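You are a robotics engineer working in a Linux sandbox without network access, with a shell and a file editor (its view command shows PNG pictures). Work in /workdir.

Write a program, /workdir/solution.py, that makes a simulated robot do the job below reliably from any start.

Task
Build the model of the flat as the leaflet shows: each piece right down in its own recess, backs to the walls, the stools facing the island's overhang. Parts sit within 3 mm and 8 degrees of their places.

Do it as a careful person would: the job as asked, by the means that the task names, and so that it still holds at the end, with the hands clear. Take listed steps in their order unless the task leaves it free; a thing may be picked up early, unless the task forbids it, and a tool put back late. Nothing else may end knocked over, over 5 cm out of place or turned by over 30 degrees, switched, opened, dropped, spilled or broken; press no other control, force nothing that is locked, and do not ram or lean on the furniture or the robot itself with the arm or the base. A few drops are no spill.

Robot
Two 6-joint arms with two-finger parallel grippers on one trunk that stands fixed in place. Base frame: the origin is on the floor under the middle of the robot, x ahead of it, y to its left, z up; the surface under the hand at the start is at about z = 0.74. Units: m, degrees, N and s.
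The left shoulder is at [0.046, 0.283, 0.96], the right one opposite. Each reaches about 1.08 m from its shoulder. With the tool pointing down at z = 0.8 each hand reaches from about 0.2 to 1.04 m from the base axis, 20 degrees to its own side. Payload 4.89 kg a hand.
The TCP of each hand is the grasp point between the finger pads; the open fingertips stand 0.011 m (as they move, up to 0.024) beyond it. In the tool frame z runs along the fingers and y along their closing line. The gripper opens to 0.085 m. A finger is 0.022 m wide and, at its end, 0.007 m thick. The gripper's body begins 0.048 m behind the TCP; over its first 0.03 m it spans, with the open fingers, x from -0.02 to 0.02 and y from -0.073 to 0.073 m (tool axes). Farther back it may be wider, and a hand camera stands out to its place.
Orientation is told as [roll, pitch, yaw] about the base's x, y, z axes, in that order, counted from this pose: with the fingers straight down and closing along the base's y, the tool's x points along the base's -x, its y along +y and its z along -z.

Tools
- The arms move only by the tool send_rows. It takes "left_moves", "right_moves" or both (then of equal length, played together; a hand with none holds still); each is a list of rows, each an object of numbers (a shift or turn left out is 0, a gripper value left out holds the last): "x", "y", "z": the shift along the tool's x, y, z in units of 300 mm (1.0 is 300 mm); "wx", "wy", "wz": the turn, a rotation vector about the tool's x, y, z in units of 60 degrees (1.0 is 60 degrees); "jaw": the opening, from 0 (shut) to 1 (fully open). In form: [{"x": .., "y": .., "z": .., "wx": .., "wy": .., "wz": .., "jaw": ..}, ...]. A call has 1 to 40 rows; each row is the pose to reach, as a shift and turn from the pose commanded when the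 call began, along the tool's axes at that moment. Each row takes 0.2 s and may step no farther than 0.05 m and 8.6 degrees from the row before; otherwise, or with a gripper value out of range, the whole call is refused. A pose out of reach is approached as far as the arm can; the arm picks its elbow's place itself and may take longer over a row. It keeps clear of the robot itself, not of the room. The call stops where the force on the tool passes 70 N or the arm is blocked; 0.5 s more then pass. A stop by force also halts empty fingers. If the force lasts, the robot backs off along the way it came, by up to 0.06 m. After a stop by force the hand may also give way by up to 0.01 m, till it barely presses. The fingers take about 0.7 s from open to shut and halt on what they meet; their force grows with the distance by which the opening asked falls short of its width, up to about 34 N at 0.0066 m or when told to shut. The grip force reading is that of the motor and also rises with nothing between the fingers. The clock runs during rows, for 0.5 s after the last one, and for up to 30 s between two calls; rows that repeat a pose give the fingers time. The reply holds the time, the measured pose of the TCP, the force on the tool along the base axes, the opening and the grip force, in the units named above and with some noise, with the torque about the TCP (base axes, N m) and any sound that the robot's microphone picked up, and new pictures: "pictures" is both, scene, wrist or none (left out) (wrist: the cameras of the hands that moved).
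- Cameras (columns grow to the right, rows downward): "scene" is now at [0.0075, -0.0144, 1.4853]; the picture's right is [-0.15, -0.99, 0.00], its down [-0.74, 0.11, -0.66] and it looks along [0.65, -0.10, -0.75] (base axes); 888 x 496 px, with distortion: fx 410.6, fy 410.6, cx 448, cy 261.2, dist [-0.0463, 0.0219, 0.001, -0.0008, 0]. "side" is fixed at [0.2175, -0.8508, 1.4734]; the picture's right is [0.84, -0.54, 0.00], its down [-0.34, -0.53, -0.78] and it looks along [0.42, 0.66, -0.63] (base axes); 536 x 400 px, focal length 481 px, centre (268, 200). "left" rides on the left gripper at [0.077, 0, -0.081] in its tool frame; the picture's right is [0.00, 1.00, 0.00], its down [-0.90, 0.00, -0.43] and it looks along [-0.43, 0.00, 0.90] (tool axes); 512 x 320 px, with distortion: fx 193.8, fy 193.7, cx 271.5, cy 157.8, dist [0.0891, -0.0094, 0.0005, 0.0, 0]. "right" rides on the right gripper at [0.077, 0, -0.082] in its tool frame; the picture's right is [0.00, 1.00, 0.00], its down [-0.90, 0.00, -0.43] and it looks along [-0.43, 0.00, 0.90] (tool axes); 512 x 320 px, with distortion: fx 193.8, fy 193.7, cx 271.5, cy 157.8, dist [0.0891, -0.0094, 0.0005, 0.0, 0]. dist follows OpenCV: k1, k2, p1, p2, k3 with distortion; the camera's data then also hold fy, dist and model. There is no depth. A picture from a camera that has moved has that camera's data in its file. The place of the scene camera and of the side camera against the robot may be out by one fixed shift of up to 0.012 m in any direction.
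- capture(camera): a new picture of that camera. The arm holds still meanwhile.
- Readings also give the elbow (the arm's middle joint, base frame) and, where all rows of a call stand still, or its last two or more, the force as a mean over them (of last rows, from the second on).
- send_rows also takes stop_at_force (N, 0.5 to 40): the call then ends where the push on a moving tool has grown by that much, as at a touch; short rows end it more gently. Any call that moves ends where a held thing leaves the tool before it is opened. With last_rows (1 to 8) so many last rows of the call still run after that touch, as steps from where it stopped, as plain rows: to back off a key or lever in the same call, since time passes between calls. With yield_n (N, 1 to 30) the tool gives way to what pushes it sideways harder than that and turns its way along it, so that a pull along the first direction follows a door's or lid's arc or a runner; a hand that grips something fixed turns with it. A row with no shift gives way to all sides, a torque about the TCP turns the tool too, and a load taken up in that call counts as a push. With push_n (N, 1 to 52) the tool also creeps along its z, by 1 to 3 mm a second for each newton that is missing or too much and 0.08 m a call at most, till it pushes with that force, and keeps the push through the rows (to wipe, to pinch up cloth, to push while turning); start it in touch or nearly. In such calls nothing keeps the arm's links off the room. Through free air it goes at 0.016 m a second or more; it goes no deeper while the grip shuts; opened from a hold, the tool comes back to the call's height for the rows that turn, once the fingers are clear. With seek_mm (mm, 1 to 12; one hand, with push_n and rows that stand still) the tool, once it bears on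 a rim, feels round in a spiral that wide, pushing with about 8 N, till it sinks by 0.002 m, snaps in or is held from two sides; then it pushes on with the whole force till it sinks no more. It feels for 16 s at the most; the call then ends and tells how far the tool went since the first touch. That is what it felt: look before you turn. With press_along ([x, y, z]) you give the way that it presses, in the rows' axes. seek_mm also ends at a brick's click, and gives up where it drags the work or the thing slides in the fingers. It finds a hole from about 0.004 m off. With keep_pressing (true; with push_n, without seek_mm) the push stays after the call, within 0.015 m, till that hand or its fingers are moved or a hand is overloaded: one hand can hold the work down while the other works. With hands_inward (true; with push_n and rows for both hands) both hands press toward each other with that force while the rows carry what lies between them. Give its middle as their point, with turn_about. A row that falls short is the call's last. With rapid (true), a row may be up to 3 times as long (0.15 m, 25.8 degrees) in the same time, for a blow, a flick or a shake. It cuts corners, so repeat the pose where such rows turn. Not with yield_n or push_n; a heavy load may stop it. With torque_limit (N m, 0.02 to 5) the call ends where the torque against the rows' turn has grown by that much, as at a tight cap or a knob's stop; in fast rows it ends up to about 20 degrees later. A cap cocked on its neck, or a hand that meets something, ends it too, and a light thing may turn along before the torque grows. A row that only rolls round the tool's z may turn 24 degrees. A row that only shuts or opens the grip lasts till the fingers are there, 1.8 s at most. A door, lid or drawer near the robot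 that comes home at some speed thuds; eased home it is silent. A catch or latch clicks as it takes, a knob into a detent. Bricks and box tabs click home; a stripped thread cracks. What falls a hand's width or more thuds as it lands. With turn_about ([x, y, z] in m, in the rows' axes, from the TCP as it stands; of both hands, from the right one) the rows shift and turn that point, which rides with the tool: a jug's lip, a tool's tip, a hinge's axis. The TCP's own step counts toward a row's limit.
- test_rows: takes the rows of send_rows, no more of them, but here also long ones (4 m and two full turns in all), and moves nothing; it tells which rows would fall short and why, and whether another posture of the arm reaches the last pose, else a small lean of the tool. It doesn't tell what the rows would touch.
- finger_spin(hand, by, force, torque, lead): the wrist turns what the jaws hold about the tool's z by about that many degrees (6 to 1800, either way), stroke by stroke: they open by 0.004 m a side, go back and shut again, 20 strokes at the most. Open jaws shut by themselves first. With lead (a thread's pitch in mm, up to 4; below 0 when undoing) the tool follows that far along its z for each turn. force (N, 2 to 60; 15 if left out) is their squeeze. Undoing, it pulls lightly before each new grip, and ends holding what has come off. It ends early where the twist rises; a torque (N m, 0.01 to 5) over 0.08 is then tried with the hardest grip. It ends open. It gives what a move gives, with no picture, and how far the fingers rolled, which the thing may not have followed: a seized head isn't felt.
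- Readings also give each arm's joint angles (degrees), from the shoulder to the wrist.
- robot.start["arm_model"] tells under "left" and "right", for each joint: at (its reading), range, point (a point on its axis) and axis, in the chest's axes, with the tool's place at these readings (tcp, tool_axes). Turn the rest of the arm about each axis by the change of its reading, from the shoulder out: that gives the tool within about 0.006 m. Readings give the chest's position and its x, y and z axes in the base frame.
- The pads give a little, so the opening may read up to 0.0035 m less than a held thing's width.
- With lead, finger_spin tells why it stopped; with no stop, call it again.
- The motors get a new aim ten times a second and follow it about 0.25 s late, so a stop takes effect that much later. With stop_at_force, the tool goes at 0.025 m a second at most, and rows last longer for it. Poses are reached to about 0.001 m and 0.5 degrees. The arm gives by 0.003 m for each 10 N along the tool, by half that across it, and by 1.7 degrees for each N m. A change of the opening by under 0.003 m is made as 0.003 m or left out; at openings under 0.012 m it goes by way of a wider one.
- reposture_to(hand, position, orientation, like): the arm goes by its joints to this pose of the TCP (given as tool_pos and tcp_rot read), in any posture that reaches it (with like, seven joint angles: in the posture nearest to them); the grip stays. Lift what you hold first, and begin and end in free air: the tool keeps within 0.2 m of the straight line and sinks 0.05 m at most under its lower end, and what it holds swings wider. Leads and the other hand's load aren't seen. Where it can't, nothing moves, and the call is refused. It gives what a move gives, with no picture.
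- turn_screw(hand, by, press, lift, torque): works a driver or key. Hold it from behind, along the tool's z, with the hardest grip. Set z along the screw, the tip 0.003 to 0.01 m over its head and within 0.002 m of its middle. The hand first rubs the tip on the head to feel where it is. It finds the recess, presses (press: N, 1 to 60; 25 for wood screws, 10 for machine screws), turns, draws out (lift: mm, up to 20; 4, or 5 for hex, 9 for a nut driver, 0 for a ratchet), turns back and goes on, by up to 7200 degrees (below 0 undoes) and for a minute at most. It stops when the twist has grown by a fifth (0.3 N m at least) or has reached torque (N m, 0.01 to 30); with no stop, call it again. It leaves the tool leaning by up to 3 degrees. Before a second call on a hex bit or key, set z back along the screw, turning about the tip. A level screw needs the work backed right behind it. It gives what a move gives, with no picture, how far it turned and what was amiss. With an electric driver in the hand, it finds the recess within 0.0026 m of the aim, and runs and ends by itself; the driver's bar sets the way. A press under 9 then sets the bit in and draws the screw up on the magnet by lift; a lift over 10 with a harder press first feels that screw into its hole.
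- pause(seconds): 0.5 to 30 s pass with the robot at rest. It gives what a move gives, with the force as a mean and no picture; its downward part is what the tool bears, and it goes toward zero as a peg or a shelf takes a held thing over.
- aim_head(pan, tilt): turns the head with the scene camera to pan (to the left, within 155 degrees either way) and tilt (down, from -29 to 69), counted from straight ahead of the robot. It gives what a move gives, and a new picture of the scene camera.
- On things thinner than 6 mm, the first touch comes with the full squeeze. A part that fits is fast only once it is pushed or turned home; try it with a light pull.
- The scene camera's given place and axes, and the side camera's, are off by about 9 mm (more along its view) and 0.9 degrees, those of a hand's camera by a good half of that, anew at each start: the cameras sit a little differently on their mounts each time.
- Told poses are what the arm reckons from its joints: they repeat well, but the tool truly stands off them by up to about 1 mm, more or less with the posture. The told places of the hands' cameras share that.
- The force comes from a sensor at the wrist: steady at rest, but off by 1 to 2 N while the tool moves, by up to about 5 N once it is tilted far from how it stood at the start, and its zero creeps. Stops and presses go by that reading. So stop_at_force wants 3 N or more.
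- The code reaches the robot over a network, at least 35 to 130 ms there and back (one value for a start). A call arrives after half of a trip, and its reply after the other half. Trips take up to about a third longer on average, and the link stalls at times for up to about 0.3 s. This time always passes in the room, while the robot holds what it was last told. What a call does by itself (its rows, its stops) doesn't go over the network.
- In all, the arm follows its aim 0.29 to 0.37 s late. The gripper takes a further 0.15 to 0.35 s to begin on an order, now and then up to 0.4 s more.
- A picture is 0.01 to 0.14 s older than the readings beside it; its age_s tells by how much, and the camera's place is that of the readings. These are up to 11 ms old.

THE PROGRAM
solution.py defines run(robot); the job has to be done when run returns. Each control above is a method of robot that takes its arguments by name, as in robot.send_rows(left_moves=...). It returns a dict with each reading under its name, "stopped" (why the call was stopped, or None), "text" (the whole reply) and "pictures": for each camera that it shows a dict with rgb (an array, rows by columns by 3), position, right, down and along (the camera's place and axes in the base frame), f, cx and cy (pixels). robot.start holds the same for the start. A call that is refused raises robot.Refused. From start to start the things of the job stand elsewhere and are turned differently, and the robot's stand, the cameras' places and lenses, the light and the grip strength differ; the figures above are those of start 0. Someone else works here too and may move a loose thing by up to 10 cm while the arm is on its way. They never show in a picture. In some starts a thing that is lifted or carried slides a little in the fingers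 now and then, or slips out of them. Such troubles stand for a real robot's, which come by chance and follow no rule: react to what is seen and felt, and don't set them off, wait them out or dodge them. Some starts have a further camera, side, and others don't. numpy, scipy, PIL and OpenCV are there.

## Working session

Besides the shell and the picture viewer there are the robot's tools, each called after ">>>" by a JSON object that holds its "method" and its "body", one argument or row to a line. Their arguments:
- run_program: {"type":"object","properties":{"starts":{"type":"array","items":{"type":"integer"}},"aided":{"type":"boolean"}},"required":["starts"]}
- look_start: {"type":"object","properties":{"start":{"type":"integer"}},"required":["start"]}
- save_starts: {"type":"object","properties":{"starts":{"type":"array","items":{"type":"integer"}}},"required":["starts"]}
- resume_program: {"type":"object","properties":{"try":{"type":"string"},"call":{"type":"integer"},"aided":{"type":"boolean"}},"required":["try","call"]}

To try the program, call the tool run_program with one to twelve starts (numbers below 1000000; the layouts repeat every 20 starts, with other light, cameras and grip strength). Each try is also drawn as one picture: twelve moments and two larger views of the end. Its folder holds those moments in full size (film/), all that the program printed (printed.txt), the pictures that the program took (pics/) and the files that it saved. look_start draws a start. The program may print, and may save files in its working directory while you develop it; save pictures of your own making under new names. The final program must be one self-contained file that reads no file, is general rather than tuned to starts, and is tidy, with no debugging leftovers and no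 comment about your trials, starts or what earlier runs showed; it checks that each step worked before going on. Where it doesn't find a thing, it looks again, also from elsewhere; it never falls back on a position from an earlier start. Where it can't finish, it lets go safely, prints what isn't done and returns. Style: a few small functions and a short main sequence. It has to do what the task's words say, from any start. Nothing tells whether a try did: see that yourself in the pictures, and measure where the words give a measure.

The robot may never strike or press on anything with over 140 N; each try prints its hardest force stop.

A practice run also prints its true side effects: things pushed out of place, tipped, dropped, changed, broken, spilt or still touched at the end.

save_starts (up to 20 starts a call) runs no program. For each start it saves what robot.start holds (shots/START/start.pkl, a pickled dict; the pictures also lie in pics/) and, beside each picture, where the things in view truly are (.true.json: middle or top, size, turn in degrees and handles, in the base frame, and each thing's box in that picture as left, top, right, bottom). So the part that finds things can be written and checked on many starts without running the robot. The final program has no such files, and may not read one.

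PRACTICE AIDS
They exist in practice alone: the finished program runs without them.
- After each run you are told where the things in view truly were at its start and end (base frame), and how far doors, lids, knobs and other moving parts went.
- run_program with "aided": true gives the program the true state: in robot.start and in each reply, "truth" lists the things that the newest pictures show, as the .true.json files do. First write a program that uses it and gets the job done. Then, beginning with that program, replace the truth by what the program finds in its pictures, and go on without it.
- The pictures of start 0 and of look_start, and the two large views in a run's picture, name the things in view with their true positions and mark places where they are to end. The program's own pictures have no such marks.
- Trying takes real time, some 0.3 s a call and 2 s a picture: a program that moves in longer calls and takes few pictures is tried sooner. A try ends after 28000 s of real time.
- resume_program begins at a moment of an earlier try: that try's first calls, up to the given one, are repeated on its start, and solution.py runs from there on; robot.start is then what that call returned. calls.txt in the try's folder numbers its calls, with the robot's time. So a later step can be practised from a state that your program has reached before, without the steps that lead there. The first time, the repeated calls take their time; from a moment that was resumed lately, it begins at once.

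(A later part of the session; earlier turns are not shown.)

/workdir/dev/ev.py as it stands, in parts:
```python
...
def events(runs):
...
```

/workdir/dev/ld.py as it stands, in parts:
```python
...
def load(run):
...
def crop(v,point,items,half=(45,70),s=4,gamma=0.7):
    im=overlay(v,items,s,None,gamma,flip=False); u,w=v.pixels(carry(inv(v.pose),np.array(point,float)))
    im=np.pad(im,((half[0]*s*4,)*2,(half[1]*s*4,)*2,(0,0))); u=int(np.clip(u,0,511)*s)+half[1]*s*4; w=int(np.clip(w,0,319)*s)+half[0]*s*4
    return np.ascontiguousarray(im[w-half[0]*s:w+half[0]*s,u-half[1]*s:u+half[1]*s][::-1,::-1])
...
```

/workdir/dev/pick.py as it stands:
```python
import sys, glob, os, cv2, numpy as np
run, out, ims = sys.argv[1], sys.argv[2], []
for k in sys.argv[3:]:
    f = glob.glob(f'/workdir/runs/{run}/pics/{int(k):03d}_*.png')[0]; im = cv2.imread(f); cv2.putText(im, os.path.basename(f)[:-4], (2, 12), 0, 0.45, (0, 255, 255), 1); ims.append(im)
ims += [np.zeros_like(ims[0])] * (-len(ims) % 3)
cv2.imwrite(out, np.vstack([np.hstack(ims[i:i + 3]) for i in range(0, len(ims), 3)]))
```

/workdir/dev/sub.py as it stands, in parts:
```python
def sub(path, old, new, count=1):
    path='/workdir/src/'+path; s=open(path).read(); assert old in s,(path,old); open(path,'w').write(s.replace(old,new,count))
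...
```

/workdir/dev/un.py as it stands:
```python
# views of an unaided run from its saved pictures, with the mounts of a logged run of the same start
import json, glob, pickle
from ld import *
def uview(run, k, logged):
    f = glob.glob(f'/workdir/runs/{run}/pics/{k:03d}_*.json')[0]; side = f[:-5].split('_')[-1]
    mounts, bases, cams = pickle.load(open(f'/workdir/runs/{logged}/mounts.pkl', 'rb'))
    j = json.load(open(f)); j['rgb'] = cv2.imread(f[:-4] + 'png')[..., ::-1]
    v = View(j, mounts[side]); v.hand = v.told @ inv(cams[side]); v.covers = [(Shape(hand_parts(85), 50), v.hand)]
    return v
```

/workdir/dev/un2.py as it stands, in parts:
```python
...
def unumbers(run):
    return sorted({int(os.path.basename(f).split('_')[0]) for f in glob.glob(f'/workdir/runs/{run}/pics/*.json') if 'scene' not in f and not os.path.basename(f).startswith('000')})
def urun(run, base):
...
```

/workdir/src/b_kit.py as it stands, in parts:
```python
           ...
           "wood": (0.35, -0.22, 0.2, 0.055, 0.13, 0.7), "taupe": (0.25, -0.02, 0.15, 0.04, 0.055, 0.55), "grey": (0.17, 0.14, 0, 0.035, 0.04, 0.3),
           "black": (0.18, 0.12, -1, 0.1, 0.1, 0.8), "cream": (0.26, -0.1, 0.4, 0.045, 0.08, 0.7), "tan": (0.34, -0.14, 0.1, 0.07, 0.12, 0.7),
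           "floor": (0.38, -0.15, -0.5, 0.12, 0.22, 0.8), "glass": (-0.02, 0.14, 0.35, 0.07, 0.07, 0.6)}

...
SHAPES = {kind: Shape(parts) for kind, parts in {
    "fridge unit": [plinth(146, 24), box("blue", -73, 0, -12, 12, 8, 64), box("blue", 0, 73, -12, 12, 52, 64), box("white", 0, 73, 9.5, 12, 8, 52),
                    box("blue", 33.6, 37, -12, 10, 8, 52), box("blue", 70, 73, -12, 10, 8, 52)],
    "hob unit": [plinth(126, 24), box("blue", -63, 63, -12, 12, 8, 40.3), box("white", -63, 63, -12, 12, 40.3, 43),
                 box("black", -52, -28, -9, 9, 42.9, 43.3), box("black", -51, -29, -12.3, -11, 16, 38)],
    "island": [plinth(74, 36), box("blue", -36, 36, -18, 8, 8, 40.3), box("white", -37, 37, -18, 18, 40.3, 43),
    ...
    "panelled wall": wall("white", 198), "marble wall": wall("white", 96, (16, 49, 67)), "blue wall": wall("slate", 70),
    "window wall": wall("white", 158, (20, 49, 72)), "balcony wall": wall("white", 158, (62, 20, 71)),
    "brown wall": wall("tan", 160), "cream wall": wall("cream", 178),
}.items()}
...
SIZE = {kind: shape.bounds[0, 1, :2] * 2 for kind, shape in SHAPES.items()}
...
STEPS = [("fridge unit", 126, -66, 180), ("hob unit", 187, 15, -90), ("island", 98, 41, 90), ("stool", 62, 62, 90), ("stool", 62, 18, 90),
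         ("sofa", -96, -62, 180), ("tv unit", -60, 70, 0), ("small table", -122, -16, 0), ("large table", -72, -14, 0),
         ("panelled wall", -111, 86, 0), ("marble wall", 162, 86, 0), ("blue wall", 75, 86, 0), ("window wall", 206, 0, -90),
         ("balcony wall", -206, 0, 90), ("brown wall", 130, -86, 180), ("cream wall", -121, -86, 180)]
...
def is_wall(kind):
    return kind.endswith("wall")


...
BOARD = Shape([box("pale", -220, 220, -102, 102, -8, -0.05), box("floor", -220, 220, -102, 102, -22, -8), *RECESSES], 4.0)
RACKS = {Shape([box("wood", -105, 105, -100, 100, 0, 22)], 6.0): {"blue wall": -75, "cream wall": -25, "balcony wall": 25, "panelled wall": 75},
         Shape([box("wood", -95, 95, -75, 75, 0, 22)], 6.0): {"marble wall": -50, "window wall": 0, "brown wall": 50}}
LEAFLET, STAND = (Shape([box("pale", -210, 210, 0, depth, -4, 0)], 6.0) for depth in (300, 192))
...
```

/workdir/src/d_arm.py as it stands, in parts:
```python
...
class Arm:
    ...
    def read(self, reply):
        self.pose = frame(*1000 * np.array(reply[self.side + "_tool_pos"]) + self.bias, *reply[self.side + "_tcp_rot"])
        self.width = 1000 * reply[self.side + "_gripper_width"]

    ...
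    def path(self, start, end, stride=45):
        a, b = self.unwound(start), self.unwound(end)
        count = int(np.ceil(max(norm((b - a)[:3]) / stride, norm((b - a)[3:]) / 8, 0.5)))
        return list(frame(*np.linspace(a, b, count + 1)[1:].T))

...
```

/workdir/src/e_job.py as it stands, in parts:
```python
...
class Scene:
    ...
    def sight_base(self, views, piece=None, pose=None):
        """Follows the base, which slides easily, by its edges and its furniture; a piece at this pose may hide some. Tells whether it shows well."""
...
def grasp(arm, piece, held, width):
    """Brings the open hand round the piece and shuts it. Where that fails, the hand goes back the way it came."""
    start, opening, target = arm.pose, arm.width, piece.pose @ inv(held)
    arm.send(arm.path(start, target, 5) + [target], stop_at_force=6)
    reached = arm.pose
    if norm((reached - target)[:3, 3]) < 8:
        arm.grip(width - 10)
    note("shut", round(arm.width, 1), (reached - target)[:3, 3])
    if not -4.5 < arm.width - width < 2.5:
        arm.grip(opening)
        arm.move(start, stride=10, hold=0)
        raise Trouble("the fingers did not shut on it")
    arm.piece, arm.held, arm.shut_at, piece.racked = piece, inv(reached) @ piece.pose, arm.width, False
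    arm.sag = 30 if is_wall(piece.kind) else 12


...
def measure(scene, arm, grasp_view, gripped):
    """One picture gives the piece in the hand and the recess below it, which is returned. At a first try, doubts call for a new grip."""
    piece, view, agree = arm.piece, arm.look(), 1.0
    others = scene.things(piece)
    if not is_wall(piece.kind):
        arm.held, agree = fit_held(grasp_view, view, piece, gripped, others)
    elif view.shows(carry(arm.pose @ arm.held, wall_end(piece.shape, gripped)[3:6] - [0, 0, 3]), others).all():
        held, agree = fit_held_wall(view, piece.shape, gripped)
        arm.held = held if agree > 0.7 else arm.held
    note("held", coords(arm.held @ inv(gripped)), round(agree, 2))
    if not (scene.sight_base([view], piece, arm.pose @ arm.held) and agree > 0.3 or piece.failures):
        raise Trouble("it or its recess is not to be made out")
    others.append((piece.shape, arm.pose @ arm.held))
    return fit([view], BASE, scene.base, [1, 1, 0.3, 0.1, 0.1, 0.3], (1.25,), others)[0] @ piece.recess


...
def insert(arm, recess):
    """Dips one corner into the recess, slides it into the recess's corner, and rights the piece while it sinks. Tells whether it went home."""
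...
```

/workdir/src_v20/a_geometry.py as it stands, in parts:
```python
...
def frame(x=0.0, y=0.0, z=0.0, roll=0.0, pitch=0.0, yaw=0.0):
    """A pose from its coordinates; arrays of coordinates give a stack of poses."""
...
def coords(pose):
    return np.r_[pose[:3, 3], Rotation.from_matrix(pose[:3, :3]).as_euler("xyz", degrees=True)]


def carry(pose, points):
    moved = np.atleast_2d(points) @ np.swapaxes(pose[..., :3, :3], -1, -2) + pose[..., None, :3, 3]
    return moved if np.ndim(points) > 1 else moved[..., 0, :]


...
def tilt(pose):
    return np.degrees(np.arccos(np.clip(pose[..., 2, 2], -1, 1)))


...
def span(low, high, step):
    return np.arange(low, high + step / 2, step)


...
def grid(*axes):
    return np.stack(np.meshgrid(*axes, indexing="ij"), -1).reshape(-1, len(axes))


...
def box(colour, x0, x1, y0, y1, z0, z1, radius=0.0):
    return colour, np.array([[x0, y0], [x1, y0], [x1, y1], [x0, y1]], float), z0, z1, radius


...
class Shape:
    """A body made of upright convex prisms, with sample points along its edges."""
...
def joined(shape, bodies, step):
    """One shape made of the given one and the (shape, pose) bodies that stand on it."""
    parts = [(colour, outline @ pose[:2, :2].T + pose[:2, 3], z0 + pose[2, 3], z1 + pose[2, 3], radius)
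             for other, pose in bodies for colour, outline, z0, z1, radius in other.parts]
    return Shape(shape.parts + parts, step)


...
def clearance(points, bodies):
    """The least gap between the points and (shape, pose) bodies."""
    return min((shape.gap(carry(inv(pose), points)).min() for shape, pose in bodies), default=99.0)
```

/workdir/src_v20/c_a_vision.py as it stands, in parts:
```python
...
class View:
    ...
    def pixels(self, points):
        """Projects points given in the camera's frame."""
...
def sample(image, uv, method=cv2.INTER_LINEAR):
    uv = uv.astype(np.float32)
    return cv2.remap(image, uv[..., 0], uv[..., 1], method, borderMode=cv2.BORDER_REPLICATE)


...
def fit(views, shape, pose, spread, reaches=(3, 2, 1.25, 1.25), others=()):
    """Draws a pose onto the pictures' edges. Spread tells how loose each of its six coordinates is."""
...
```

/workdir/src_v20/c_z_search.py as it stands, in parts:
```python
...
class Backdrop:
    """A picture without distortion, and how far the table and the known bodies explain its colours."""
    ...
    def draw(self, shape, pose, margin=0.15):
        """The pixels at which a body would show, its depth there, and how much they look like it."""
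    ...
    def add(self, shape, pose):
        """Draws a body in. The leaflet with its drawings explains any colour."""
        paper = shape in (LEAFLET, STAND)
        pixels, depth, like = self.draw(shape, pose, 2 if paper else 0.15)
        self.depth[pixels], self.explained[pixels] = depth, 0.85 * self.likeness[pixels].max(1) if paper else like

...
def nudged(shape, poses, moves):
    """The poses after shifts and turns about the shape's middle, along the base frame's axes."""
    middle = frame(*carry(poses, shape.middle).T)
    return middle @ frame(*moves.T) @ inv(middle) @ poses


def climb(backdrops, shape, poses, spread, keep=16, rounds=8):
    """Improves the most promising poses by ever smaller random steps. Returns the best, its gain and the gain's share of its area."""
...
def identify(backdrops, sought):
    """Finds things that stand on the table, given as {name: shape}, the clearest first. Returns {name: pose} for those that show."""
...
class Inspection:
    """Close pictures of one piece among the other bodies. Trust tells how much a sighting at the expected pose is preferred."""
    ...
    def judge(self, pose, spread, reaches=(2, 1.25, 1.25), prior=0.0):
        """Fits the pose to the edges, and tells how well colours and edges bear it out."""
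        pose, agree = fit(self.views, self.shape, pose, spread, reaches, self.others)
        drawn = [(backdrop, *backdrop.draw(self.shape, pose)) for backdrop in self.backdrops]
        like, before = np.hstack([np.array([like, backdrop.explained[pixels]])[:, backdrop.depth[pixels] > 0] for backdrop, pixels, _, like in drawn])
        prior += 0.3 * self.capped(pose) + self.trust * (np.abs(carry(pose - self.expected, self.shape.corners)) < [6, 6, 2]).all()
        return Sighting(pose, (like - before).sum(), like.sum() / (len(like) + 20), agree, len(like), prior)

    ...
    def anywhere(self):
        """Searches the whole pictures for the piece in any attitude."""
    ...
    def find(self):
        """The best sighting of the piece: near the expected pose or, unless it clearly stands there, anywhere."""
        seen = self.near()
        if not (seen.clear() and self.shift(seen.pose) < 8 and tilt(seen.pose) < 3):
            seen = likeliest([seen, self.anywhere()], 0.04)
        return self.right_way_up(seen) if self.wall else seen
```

View /workdir/view/t.png

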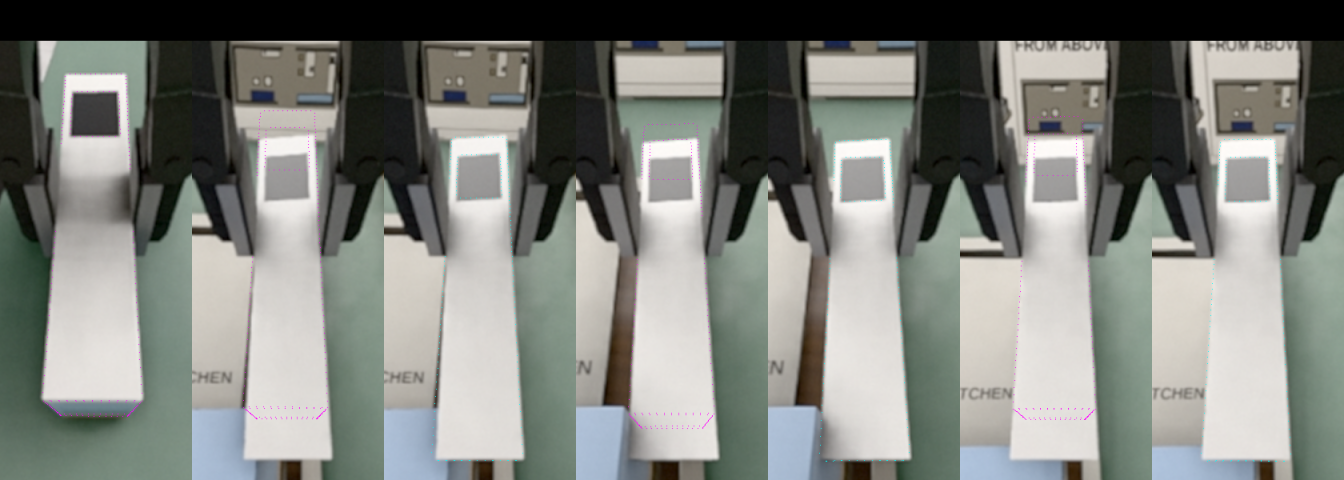

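```bash
cd /workdir; K=$(python - <<'EOF'
import glob,os
ks=sorted({int(os.path.basename(f).split('_')[0]) for f in glob.glob('/workdir/runs/030_start137/pics/*.json')})
out=[]
for k in (524,587,601,667,732,746,816):
    i=ks.index(k); out+=ks[i-1:i+2]
print(*out)
EOF
); python dev/pick.py 030_start137 view/t.png $K; python -c "
import cv2; im=cv2.imread('view/t.png'); cv2.imwrite('view/t.png',cv2.resize(im,None,fx=.7,fy=.7,interpolation=cv2.INTER_AREA))"; echo $K
```

```text
522 524 531 585 587 595 599 601 611 664 667 676 729 732 740 744 746 756 814 816 830
```

View /workdir/view/t.png

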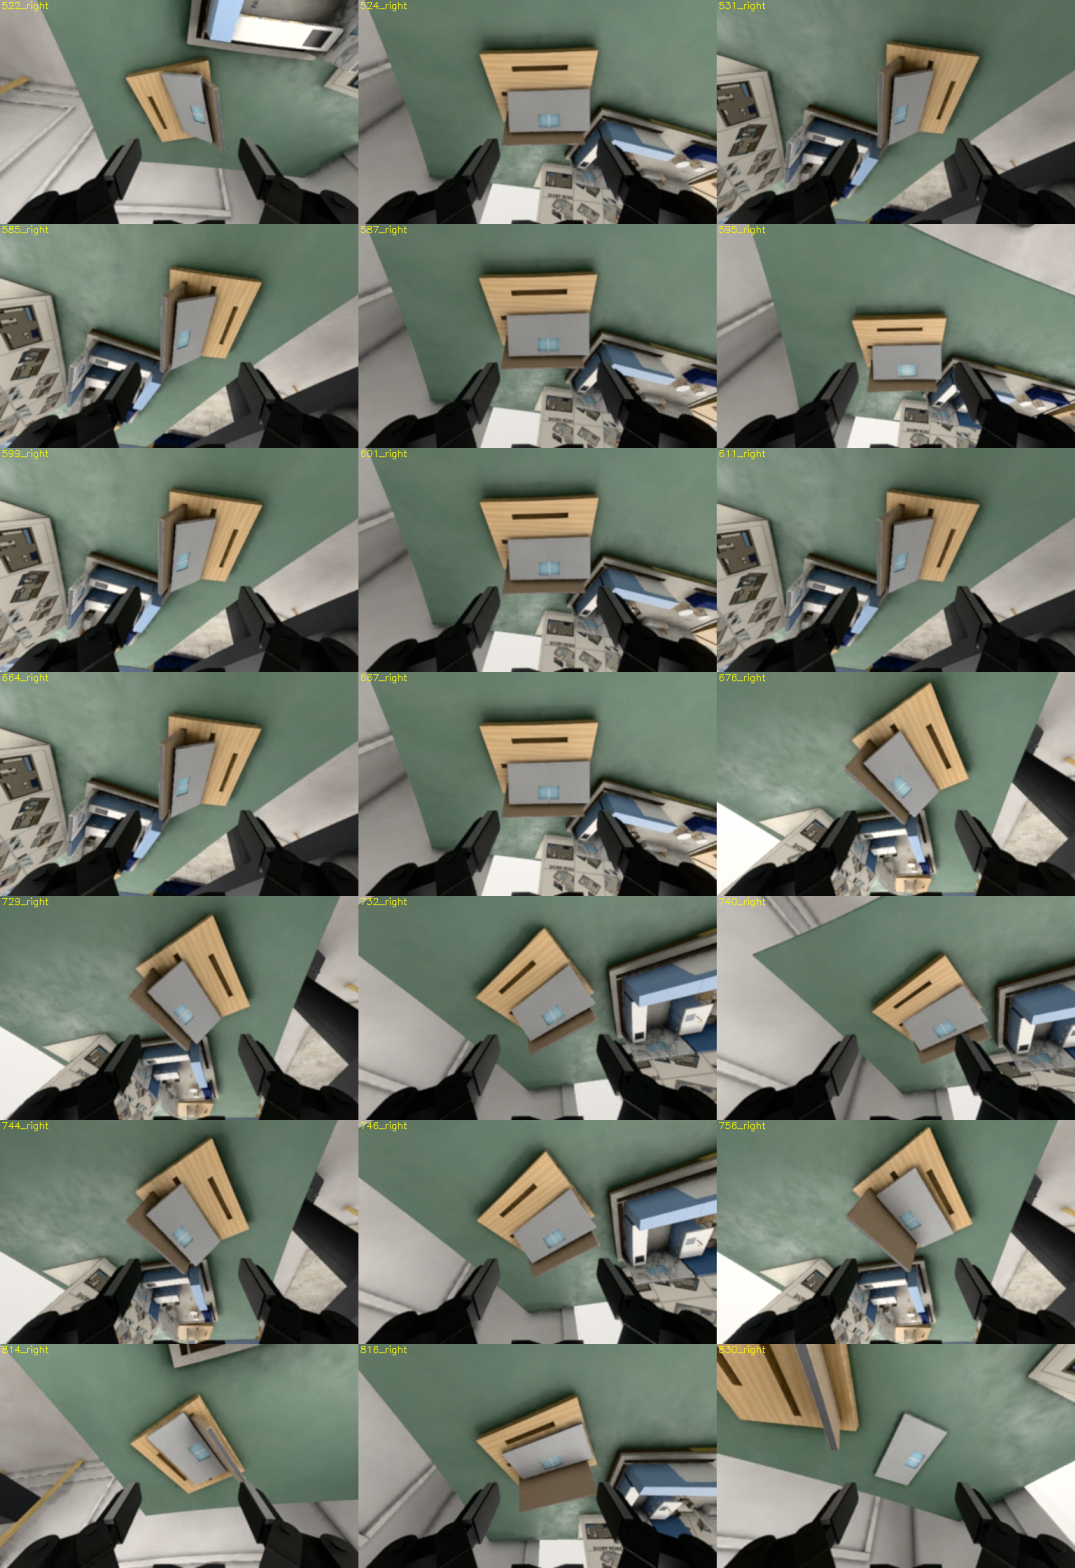

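```bash
cd /workdir; cat dev/fake.py | head -40; cat dev/racktest.py | head -30; dev/go <<'EOF'
from un2 import *
np.set_printoptions(suppress=True, precision=1, linewidth=200)
view,M=urun('030_start137', frame(695,-90,762,0,0,-89))
base,leaf=M['base'],M['leaflet']
seats=[(SHAPES[k], base@frame(x,y,-8,0,0,yaw)) for k,x,y,yaw in STEPS[:12]]
r0,r1=RACKS
fixed=seats+[(LEAFLET,leaf),(STAND,leaf@frame(roll=-60)),(BOARD,base)]
rack=frame(601,-448,740,0,0,-68); sh=SHAPES['window wall']; br=SHAPES['brown wall']; slot=frame(0,50,12)
model=joined(r1,[(br,slot)],6.); exp=rack@frame(0,0,22)
ims=[]
for ks in ((522,524),(585,587),(599,601),(664,667),(729,732),(744,746),(814,816)):
    vs=[view(k) for k in ks]
    B=[Backdrop(v,fixed) for v in vs]
    g=nudged(model, rack, grid(span(-64,64,16), span(-64,64,16), [0], [0], [0], span(-24,24,8)))
    p=climb(B,model,g,[8,8,0,0,0,4])[0]
    rack,a=max((fit(vs,model,q,[4,4,.02,.003,.003,2],(5,3,2,1.25),others=fixed+[(sh,exp)]) for q in (rack,p)),key=lambda t:t[1])
    others=fixed+[(r1,rack),(br,rack@slot)]
    s=Inspection(vs,sh,others,exp).find(); exp=s.pose
    print(ks,'rack',coords(rack)[[0,1,5]],round(a,2),'wall',coords(inv(rack)@s.pose),f'm{s.match:.2f} a{s.agree:.2f}', 'lowest',carry(s.pose,sh.corners)[:,2].min().round(1))
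    ims.append(np.vstack([crop(v,carry(s.pose,sh.middle),[(sh,s.pose,others,(255,0,255))],(60,75),3) for v in vs]))
    pickle.dump((others,s.pose),open(f'/tmp/w137_{ks[0]}.pkl','wb')) if 0 else None
cv2.imwrite('view/t.png',np.vstack([np.hstack(ims[:4]),np.hstack(ims[4:]+[0*ims[0]])])[...,::-1])
EOF
```

```text
from ld import *
import solution, tr
class Fake:
    class Refused(Exception): pass
    def __init__(s, n):
        s.start=geo.start(n); s.state=dict(s.start); s.rows=0; s.scene=None; s.want=0
    def send_rows(s, **k):
        side='left' if 'left_moves' in k else 'right'; rows=k[side+'_moves']; arm=s.scene.arms[side=='right']
        assert 1<=len(rows)<=40
        P=frame(*1000*np.array(s.state[side+'_tool_pos']),*s.state[side+'_tcp_rot']); prev=np.eye(4)
        for r in rows:
            T=np.eye(4); T[:3,3]=FLIP*300*np.array([r['x'],r['y'],r['z']]); T[:3,:3]=Rotation.from_rotvec(FLIP*60*np.array([r['wx'],r['wy'],r['wz']]),degrees=True).as_matrix()
            d=inv(prev)@T; prev=T
            if norm(d[:3,3])>50 or np.degrees(Rotation.from_matrix(d[:3,:3]).magnitude())>8.6: raise s.Refused(f'step {norm(d[:3,3]):.0f} {np.degrees(Rotation.from_matrix(d[:3,:3]).magnitude()):.1f}')
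            o=arm.overreach(P@T)
            if o>8: s.over.append((side,round(float(o)),coords(P@T).round()))
        s.rows+=len(rows); c=coords(P@T); s.state[side+'_tool_pos']=c[:3]/1000; s.state[side+'_tcp_rot']=c[3:]
        if 'jaw' in rows[-1]: s.state[side+'_gripper_width']=max(rows[-1]['jaw']*0.085, s.want/1000)
        return dict(s.state,stopped=None)
def scene_for(n, upto):
    r=Fake(n); sc=Scene(r); r.scene=sc; r.over=[]; T=tr.things(n); D={}
    for k,x,y,z,yaw in T: D.setdefault(k,[]).append(frame(x,y,z,0,0,yaw))
    sc.base=D['base'][0]; sc.leaflet=sc.base@frame(0,125,-22,62)
    sc.rim=carry(sc.base,np.array([[-650,-310,-22],[650,-310,-22],[650,300,-22],[-650,300,-22.]]))
    R=list(RACKS)
    if 'cream' in D: sc.racks.append((R[0],D['cream'][0]@frame(y=25,z=-12)))
    if 'window' in D: sc.racks.append((R[1],D['window'][0]@frame(z=-12)))
    for i,p in enumerate(sc.pieces):
        k=p.kind.split()[0]; p.pose=D[k].pop() if D.get(k) else None
        if i<upto: p.placed=True; p.pose=sc.seat(p)
    return r,sc
_g=solution.grasp
def grasp(arm,piece,held,width): arm.robot.want=width; _g(arm,piece,held,width); arm.robot.want=0
solution.grasp=grasp
import glob
from un import *
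rng=np.random.default_rng(1)
def stub(e):
    sc=Scene.__new__(Scene); sc.racks={s:p for s,p in e['others'] if s in RACKS}; sc.pieces=[]
    kinds={id(s):k for k,s in SHAPES.items()}
    for s,p in e['others']+[(SHAPES[e['kind']],e['expected'])]:
        if s is BOARD: sc.base=p
        elif s is LEAFLET: sc.leaflet=p
        elif id(s) in kinds:
            k=kinds[id(s)]; racked=any(k in RACKS[r] and norm((at@frame(0,RACKS[r][k],12)-p)[:3,3])<6 and tilt(p)<3 for r,at in sc.racks.items())
            sc.pieces.append(Piece(k,s,np.eye(4),racked,p))
    return sc,sc.pieces[-1]
last=[]
solution.note=lambda *a: last.append(a)
if __name__=='__main__':
  n=false=tried=ok=0; t=time.time()
  for d in sorted(sum((glob.glob(f'runs/{a}*') for a in sys.argv[1:]),[])):
    L,view,E,B=load(d[5:])
    for e in E:
        if e['placed']: continue
        sc,piece=stub(e)
        for rack,pose in list(sc.racks.items()):
            if rack.gap(carry(inv(pose),piece.pose[:3,3]))>=80: continue
            vs=[view(i) for i in e['pics']]; sc.sight_rack(vs,rack,piece); n+=1
            if sc.racks[rack] is not pose: false+=1; print('UPDATE',d[5:],e['pics'],e['kind'],*last[-1])
            if rng.uniform()<0.25:
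                off=frame(*rng.uniform(-45,45,2),0,0,0,rng.uniform(-28,28)); sc.set_rack(rack,pose@off); sc.sight_rack(vs,rack,piece); tried+=1
                m=coords(inv(pose)@sc.racks[rack]); good=norm(m[:2])<8 and abs(m[5])<3; ok+=good
                if not good: print('missed',d[5:],e['pics'],e['kind'],'racked' if piece.racked else '',coords(off)[[0,1,5]],m[[0,1,5]],*last[-1][2:])
left [ -5.6  -1.7 -10.   -0.2   0.5  -0.1] [694.5 -90.6 762.1  -0.    0.  -89. ] 0.9273119169362818
right [ 2.  -0.7 -3.5  0.1 -0.3  0.3] [693.8 -89.2 761.7   0.    0.  -89.1] 0.8820384995067079
(522, 524) rack [ 600.  -446.9  -68.3] 0.44 wall [-13.3  -6.2  22.  -55.8   0.9   0.5] m0.92 a0.96 lowest 757.4
(585, 587) rack [ 602.6 -447.   -68.2] 0.43 wall [-13.4  -8.9  21.8 -54.6   0.5  -0.2] m0.92 a0.98 lowest 757.7
(599, 601) rack [ 604.4 -446.5  -68.4] 0.43 wall [-13.1 -10.8  21.5 -55.7   0.5   0.3] m0.93 a0.95 lowest 757.4
(664, 667) rack [ 604.1 -447.7  -68.8] 0.45 wall [-13.  -10.9  21.3 -54.3   0.6   0.5] m0.93 a0.98 lowest 757.1
(729, 732) rack [ 610.1 -449.5  -69. ] 0.44 wall [-10.6 -21.7  22.4 -55.8   0.7   0.1] m0.94 a0.86 lowest 758.0
(744, 746) rack [ 615.4 -450.1  -69.4] 0.52 wall [-12.6 -25.9  21.8 -57.6   1.6   0.9] m0.94 a0.86 lowest 756.2
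(814, 816) rack [ 591.2 -468.6  -66.5] 0.47 wall [-11.8 -34.   26.3 -90.9   2.   -1.2] m0.93 a0.71 lowest 758.0
```

View /workdir/view/t.png

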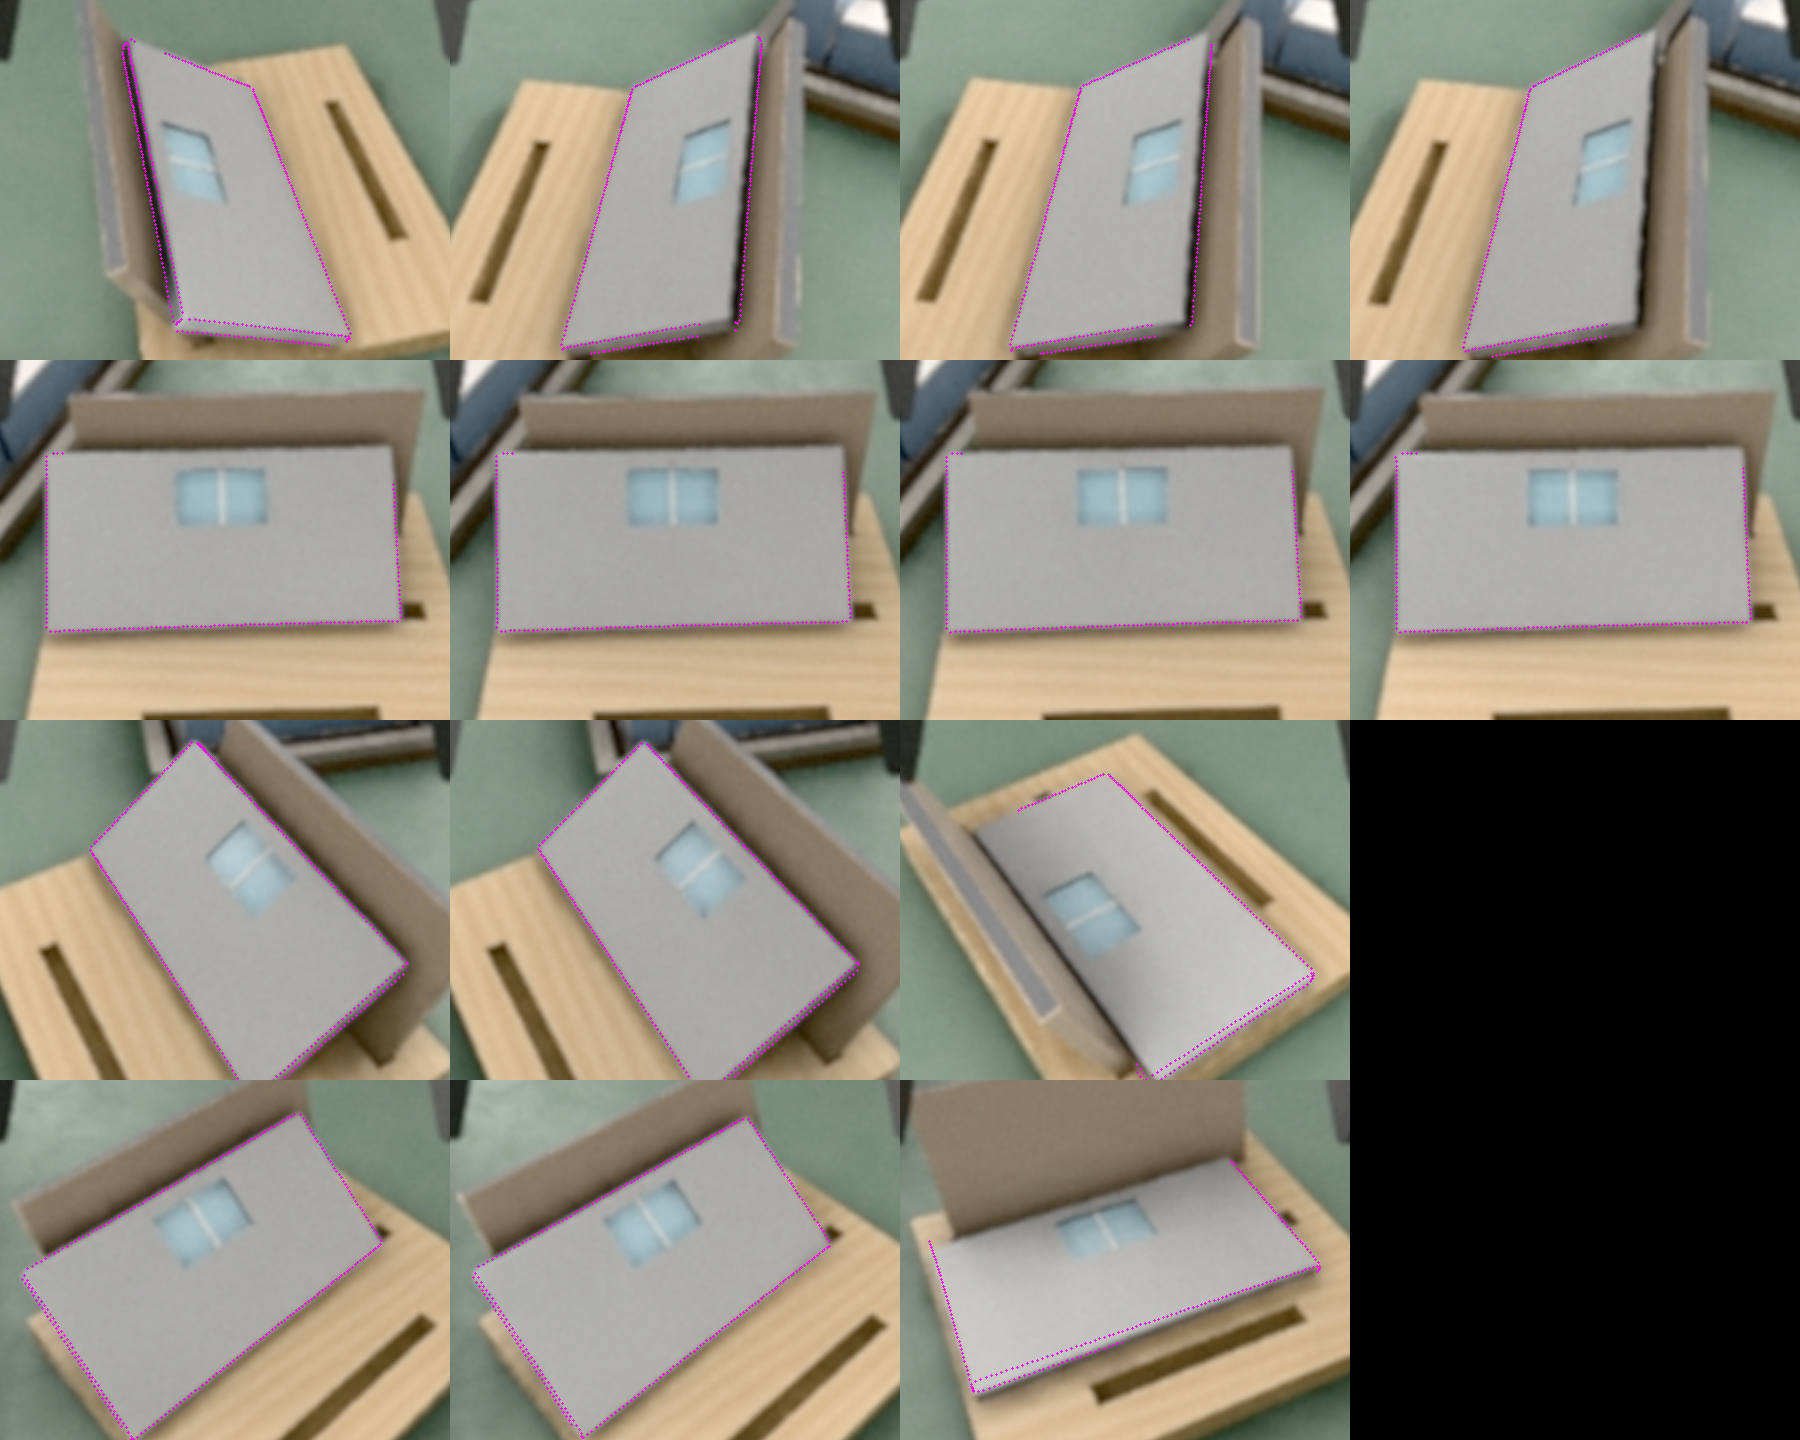

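```bash
cd /workdir; cp -r src src_v21; dev/go <<'EOF'
import glob
np.set_printoptions(suppress=True, precision=2, linewidth=200)
def tones(v,b):
    rgb=sample(v.rgb,v.pixels(b.rays))
    red,green,blue=np.moveaxis(np.log(cv2.GaussianBlur(rgb,(0,0),.6)+8),2,0); tone=np.dstack([red-green,blue-green,(red+green+blue)/3])
    table=(tone[...,0]<-.04)&(tone[...,1]<.02)&(tone[...,0]+tone[...,1]<-.18)
    return tone-np.median(tone[table],0),rgb
for d in sorted(glob.glob('runs/0[12]*')):
    if int(d[5:8])<14 or not os.path.exists(d+'/events.pkl') or not os.path.exists(d+'/mounts.pkl'): continue
    E=pickle.load(open(d+'/events.pkl','rb'))
    lying=[i for i,e in enumerate(E) if e['kind'] in('brown wall','cream wall') and tilt(e['pose'])>60]
    first=[i for i,e in enumerate(E) if e['kind']=='brown wall'][:1]
    if not lying and int(d[5:8]) not in (18,23): continue
    L,view,E,B=load(d[5:]); out=[]
    for i in first:
        e=E[i]
        for k in e['pics']:
            v=view(k); racks=[(s,p) for s,p in e['others'] if s is NAMED['rack1']]
            if not racks: continue
            b=Backdrop(v,[(s,p) for s,p in e['others'] if s not in RACKS]+[(SHAPES[e['kind']],e['pose'])]); t,rgb=tones(v,b)
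            px=b.draw(*racks[0])[0]
            if len(px[0])>300: out.append(f'rack {np.median(t[px],0)} b10-90 {np.percentile(t[px][:,1],[10,90])} R{np.median(rgb[px][:,0]):.0f}')
    print(d[5:],*out)
    seen=set()
    for i in lying:
        e=E[i]
        if e['kind'] in seen: continue
        seen.add(e['kind']); out=[]
        for k in e['pics']:
            v=view(k); b=Backdrop(v,e['others']); t,rgb=tones(v,b); px=b.draw(SHAPES[e['kind']],e['pose'])[0]
            if len(px[0])>300: out.append(f'{np.median(t[px],0)}')
        print('       ',e['kind'],i,coords(e['pose'])[2:5].round(),*out)
EOF
```

```text
016_start6 rack [ 0.37 -0.15  0.38] b10-90 [-0.39 -0.11] R187 rack [ 0.36 -0.18  0.23] b10-90 [-0.25 -0.14] R168
        brown wall 75 [750. -63.  -0.] [ 0.31 -0.02  0.21] [ 0.32 -0.04  0.11]
018_start15 rack [ 0.37 -0.14  0.46] b10-90 [-0.22 -0.1 ] R188 rack [ 0.35 -0.18  0.21] b10-90 [-0.26 -0.15] R166
018_start16 rack [ 0.38 -0.18  0.27] b10-90 [-0.28 -0.15] R167 rack [ 0.38 -0.17  0.4 ] b10-90 [-0.42 -0.12] R188
018_start19 rack [ 0.37 -0.17  0.38] b10-90 [-0.41 -0.14] R214 rack [ 0.37 -0.17  0.3 ] b10-90 [-0.23 -0.14] R211
        cream wall 34 [774. -88.  12.] [ 0.22 -0.13  0.32] [ 0.27 -0.11  0.06]
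018_start21 rack [ 0.38 -0.14  0.44] b10-90 [-0.35 -0.1 ] R183 rack [ 0.41 -0.19  0.31] b10-90 [-0.37 -0.14] R148
018_start24 rack [ 0.36 -0.16  0.37] b10-90 [-0.41 -0.12] R207 rack [ 0.37 -0.18  0.26] b10-90 [-0.26 -0.15] R197
019_start12 rack [ 0.39 -0.19  0.34] b10-90 [-0.41 -0.16] R171 rack [ 0.38 -0.18  0.24] b10-90 [-0.23 -0.14] R159
        cream wall 86 [766. -90.  -0.] [ 0.23 -0.05  0.47] [ 0.26 -0.05  0.56]
019_start18 rack [ 0.37 -0.17  0.31] b10-90 [-0.31 -0.14] R144 rack [ 0.41 -0.13  0.6 ] b10-90 [-0.24 -0.09] R146
        cream wall 57 [ 842. -180.   -0.] [ 0.24 -0.07  0.05] [ 0.26 -0.03  0.35]
019_start23 rack [ 0.36 -0.16  0.39] b10-90 [-0.4  -0.12] R212 rack [ 0.36 -0.18  0.28] b10-90 [-0.27 -0.15] R197
        cream wall 70 [843. 172.  -0.] [ 0.23 -0.07  0.14] [ 0.23 -0.01  0.23]
019_start26 rack [ 0.37 -0.15  0.41] b10-90 [-0.36 -0.12] R209 rack [ 0.35 -0.18  0.21] b10-90 [-0.3  -0.14] R218
        cream wall 62 [766.  90.   0.] [ 0.29 -0.05  0.69] [ 0.24 -0.04  0.43]
019_start33 rack [ 0.38 -0.18  0.32] b10-90 [-0.39 -0.14] R197 rack [ 0.37 -0.18  0.25] b10-90 [-0.21 -0.14] R181
        brown wall 49 [766.  90.  -0.] [ 0.31 -0.02  0.29] [ 0.28 -0.04  0.14]
022_start48 rack [ 0.38 -0.17  0.36] b10-90 [-0.26 -0.14] R183 rack [ 0.41 -0.17  0.44] b10-90 [-0.46 -0.12] R156
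        cream wall 57 [771. 110.  -0.] [ 0.27 -0.07  0.51] [ 0.25 -0.06  0.45]
022_start49 rack [ 0.36 -0.18  0.28] b10-90 [-0.22 -0.14] R188 rack [ 0.39 -0.18  0.31] b10-90 [-0.47 -0.14] R184
        brown wall 36 [814. 126.  -1.] [0.19 0.1  0.13] [0.2  0.11 0.26]
023_start43 rack [ 0.37 -0.18  0.3 ] b10-90 [-0.31 -0.15] R201 rack [ 0.37 -0.17  0.4 ] b10-90 [-0.42 -0.13] R176
023_start44 rack [ 0.37 -0.18  0.24] b10-90 [-0.3  -0.15] R198 rack [ 0.37 -0.16  0.36] b10-90 [-0.47 -0.11] R219
023_start45 rack [ 0.37 -0.18  0.23] b10-90 [-0.24 -0.13] R177 rack [ 0.36 -0.18  0.31] b10-90 [-0.39 -0.15] R205
023_start46 rack [ 0.36 -0.15  0.38] b10-90 [-0.35 -0.12] R205 rack [ 0.35 -0.17  0.24] b10-90 [-0.36 -0.14] R185
023_start51 rack [ 0.37 -0.17  0.39] b10-90 [-0.28 -0.14] R169 rack [ 0.39 -0.18  0.41] b10-90 [-0.38 -0.14] R157
023_start52 rack [ 0.38 -0.18  0.26] b10-90 [-0.24 -0.15] R178 rack [ 0.37 -0.17  0.39] b10-90 [-0.38 -0.12] R187
        brown wall 131 [842. 180.  -0.] [ 0.31 -0.13 -0.29] [ 0.28 -0.   -0.05]
023_start54 rack [ 0.37 -0.18  0.22] b10-90 [-0.25 -0.15] R190 rack [ 0.36 -0.16  0.36] b10-90 [-0.4  -0.13] R188
023_start55 rack [ 0.37 -0.18  0.3 ] b10-90 [-0.35 -0.15] R195 rack [ 0.37 -0.17  0.26] b10-90 [-0.29 -0.13] R177
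023_start56 rack [ 0.36 -0.18  0.19] b10-90 [-0.26 -0.15] R177 rack [ 0.37 -0.16  0.34] b10-90 [-0.42 -0.11] R198
```

```bash
cd /workdir; cat dev/rev.py; echo -----; cat dev/sub.py; echo ----; sed -n 30,40p dev/racktest.py; cat final.py; cp solution.py /tmp/old_dev.py
```

```text
# reviews of seated pieces: how the sighting compares with the truth
import glob
SEAT={'fridge unit':786,'hob unit':775,'island':782,'stool':776,'sofa':772,'tv unit':775,'small table':768,'large table':766}
n=0; errs=[]
for d in sorted(glob.glob(f'runs/{sys.argv[1]}*')):
    run=d[5:]; E=pickle.load(open(d+'/events.pkl','rb'))
    for e in E:
        if e['placed'] and 'truth' in e:
            t=e['truth']; ok=abs(t['centre'][2]*1000-SEAT.get(e['kind'],794))<1.5 and t.get('tilt',0)<3
            c=SHAPES[e['kind']].corners
            m=min((np.abs(carry(inv(e['expected'])@e['pose']@frame(yaw=y),c)-c) for y in like_turns(e['kind'])),key=lambda m:m.max())
            n+=1; errs.append(m.max(0))
            if not ok or (m.max(0)>[2.5,2.5,1.5]).any(): print(run,e['pics'],e['kind'],'truly ok' if ok else 'TRULY OFF',m.max(0),round(tilt(e['pose']),1))
print(n,np.percentile(errs,[50,90,99],axis=0))
-----
def sub(path, old, new, count=1):
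    path='/workdir/src/'+path; s=open(path).read(); assert old in s,(path,old); open(path,'w').write(s.replace(old,new,count))
def between(path, a, b, new):
    path='/workdir/src/'+path; s=open(path).read(); i=s.index(a); j=s.index(b,i+1) if b else len(s); open(path,'w').write(s[:i]+new+s[j:])
----
                if not good: print('missed',d[5:],e['pics'],e['kind'],'racked' if piece.racked else '',coords(off)[[0,1,5]],m[[0,1,5]],*last[-1][2:])
    del L
  print(n,'looks',false,'updates;',ok,'of',tried,'pushes followed;',round((time.time()-t)/(n+tried),1),'s each')
import re, glob, ast
parts = []
for name in sorted(glob.glob('/workdir/src/[a-f]_*.py')):
    lines = [l.rstrip() for l in open(name).read().splitlines() if not re.match(r'\s*note(_truth)?\(', l)]
    parts.append('\n'.join(lines).strip('\n'))
text = '\n\n\n'.join(parts) + '\n'
ast.parse(text)
open('/workdir/solution.py', 'w').write(text)
print(len(text.splitlines()), 'lines')
```

```bash
cd /workdir; python - <<'EOF'
import sys; sys.path.insert(0,'dev')
from sub import *
sub('b_kit.py','"tan": (0.34, -0.14, 0.1, 0.07, 0.12, 0.7),','"tan": (0.33, -0.13, 0.2, 0.07, 0.12, 0.8),')
sub('b_kit.py','"glass": (-0.02, 0.14, 0.35, 0.07, 0.07, 0.6)}','"glass": (-0.02, 0.14, 0.35, 0.07, 0.07, 0.6), "oak": (0.38, -0.22, 0.35, 0.06, 0.07, 0.9)}')
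sub('b_kit.py','RACKS = {Shape([box("wood"','RACKS = {Shape([box("oak"')
sub('b_kit.py','Shape([box("wood", -95','Shape([box("oak", -95')
sub('c_z_search.py','''        pose, agree = fit(self.views, self.shape, pose, spread, reaches, self.others)
''','''        pose, agree = fit(self.views, self.shape, pose, spread, reaches, self.others)
        if self.wall and clearance(carry(pose, self.shape.middle), [body for body in self.others if body[0].high[1] < 5]) < 0:
            agree = 0.0  # those are another wall's edges
''')
sub('e_job.py','arm.sag = 30 if is_wall(piece.kind) else 12','arm.sag = 30 if is_wall(piece.kind) else 20')
sub('e_job.py','''    if not (scene.sight_base([view], piece, arm.pose @ arm.held) and agree > 0.3 or piece.failures):''','''    enough = 0.6 if SIZE[piece.kind][0] > 60 and not is_wall(piece.kind) else 0.3
    if not (scene.sight_base([view], piece, arm.pose @ arm.held) and agree > enough or piece.failures):''')
EOF
./build.sh; cat > /tmp/t136.py <<'EOF'
from un2 import *
np.set_printoptions(suppress=True, precision=1, linewidth=200)
view,M=urun('030_start136', None)
base,leaf=M['base'],M['leaflet']
seats=[(SHAPES[k], base@frame(x,y,-8,0,0,yaw)) for k,x,y,yaw in STEPS[:14]]
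r0,r1=RACKS
fixed=seats+[(LEAFLET,leaf),(STAND,leaf@frame(roll=-60)),(BOARD,base)]
rack=frame(539.2,-464.3,740,0,0,-89.4); left=frame(549,287,740,0,0,-96); cream=(SHAPES['cream wall'],left@frame(0,-25,12))
others=fixed+[(r1,rack),(r0,left),cream]
sh=SHAPES['brown wall']
def show(n,s): print(n,coords(inv(rack)@s.pose),f'm{s.match:.2f} a{s.agree:.2f} g{s.gain/(s.area+1):.2f} area {s.area}')
for _ in range(4):
    ins=Inspection([view(777),view(779)],sh,others,rack@frame(0,50,30)); show('find',ins.find())
vs=[view(k) for k in unumbers('030_start136') if 785<k<820]
for _ in range(2):
    t=time.time(); solution.note=print
    found=identify([Backdrop(v,fixed) for v in vs],{'brown':sh,'r0':joined(r0,[(cream[0],frame(0,-25,12))],6.),'r1':r1}); solution.note=lambda *a:None
    print({k:coords(p)[[0,1,5]] for k,p in found.items()})
    show('sweep',Inspection(vs,sh,fixed+[(r1,found['r1']),(r0,found['r0']),(cream[0],found['r0']@frame(0,-25,12))]).anywhere()); print(time.time()-t)
for ks in ((822,824),(884,886)): show('at cream',Inspection([view(k) for k in ks],sh,others,cream[1]).find())
EOF
dev/go < /tmp/t136.py
```

```text
find [-7.7 45.3 26.  90.  -0.   1.1] m0.90 a0.66 g0.55 area 9292
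find [-7.6 45.2 26.  90.  -0.   1. ] m0.90 a0.67 g0.55 area 9284
find [-7.6 45.3 26.  90.  -0.   1. ] m0.90 a0.66 g0.55 area 9279
find [  -7.6   45.3   26.   -90.     0.  -178.9] m0.90 a0.67 g0.55 area 9287
   found rack [555. 285. -96.] 61801 0.76
   found rack [ 537. -465.  -89.] 30763 0.61
   found rack [ 538. -447. -112.] 3960 0.34
{'r0': array([555.4, 284.9, -96.2]), 'r1': array([ 537.1, -465.4,  -89.2])}
sweep [  -9.2   44.8   26.   -90.    -0.  -178.9] m0.93 a0.68 g0.56 area 25913
21.090436935424805
   found rack [555. 285. -96.] 62119 0.77
   found rack [ 537. -465.  -90.] 30724 0.61
   found rack [ 539. -447. -112.] 3961 0.34
{'r0': array([555.4, 285.5, -95.6]), 'r1': array([ 536.8, -465. ,  -89.8])}
sweep [  -9.2   44.8   26.   -90.    -0.  -178.9] m0.93 a0.67 g0.56 area 25911
21.011048555374146
at cream [-763.5  -13.    22.1    0.     0.   -10.6] m0.74 a0.53 g0.14 area 7015
at cream [-751.9  -19.5  101.5 -175.8   -0.9   -7.4] m0.89 a0.73 g0.17 area 8224
```

```bash
cd /workdir; dev/go <<'EOF'
exec(open('/tmp/t136.py').read().split('for _ in range(4)')[0])
vs=[view(777),view(779)]
rows=[]
for x in (-7.6,6.2):
    p=rack@frame(x,45.3,26,90,0,1.1)
    rows.append(np.hstack([crop(v,carry(rack,r1.middle),[(sh,p,others,(255,0,255)),(r1,rack,[(sh,p)],(0,255,255))],(80,110),4) for v in vs]))
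cv2.imwrite('view/t.png',np.vstack(rows)[...,::-1])
EOF
```

```text
(no output)
```

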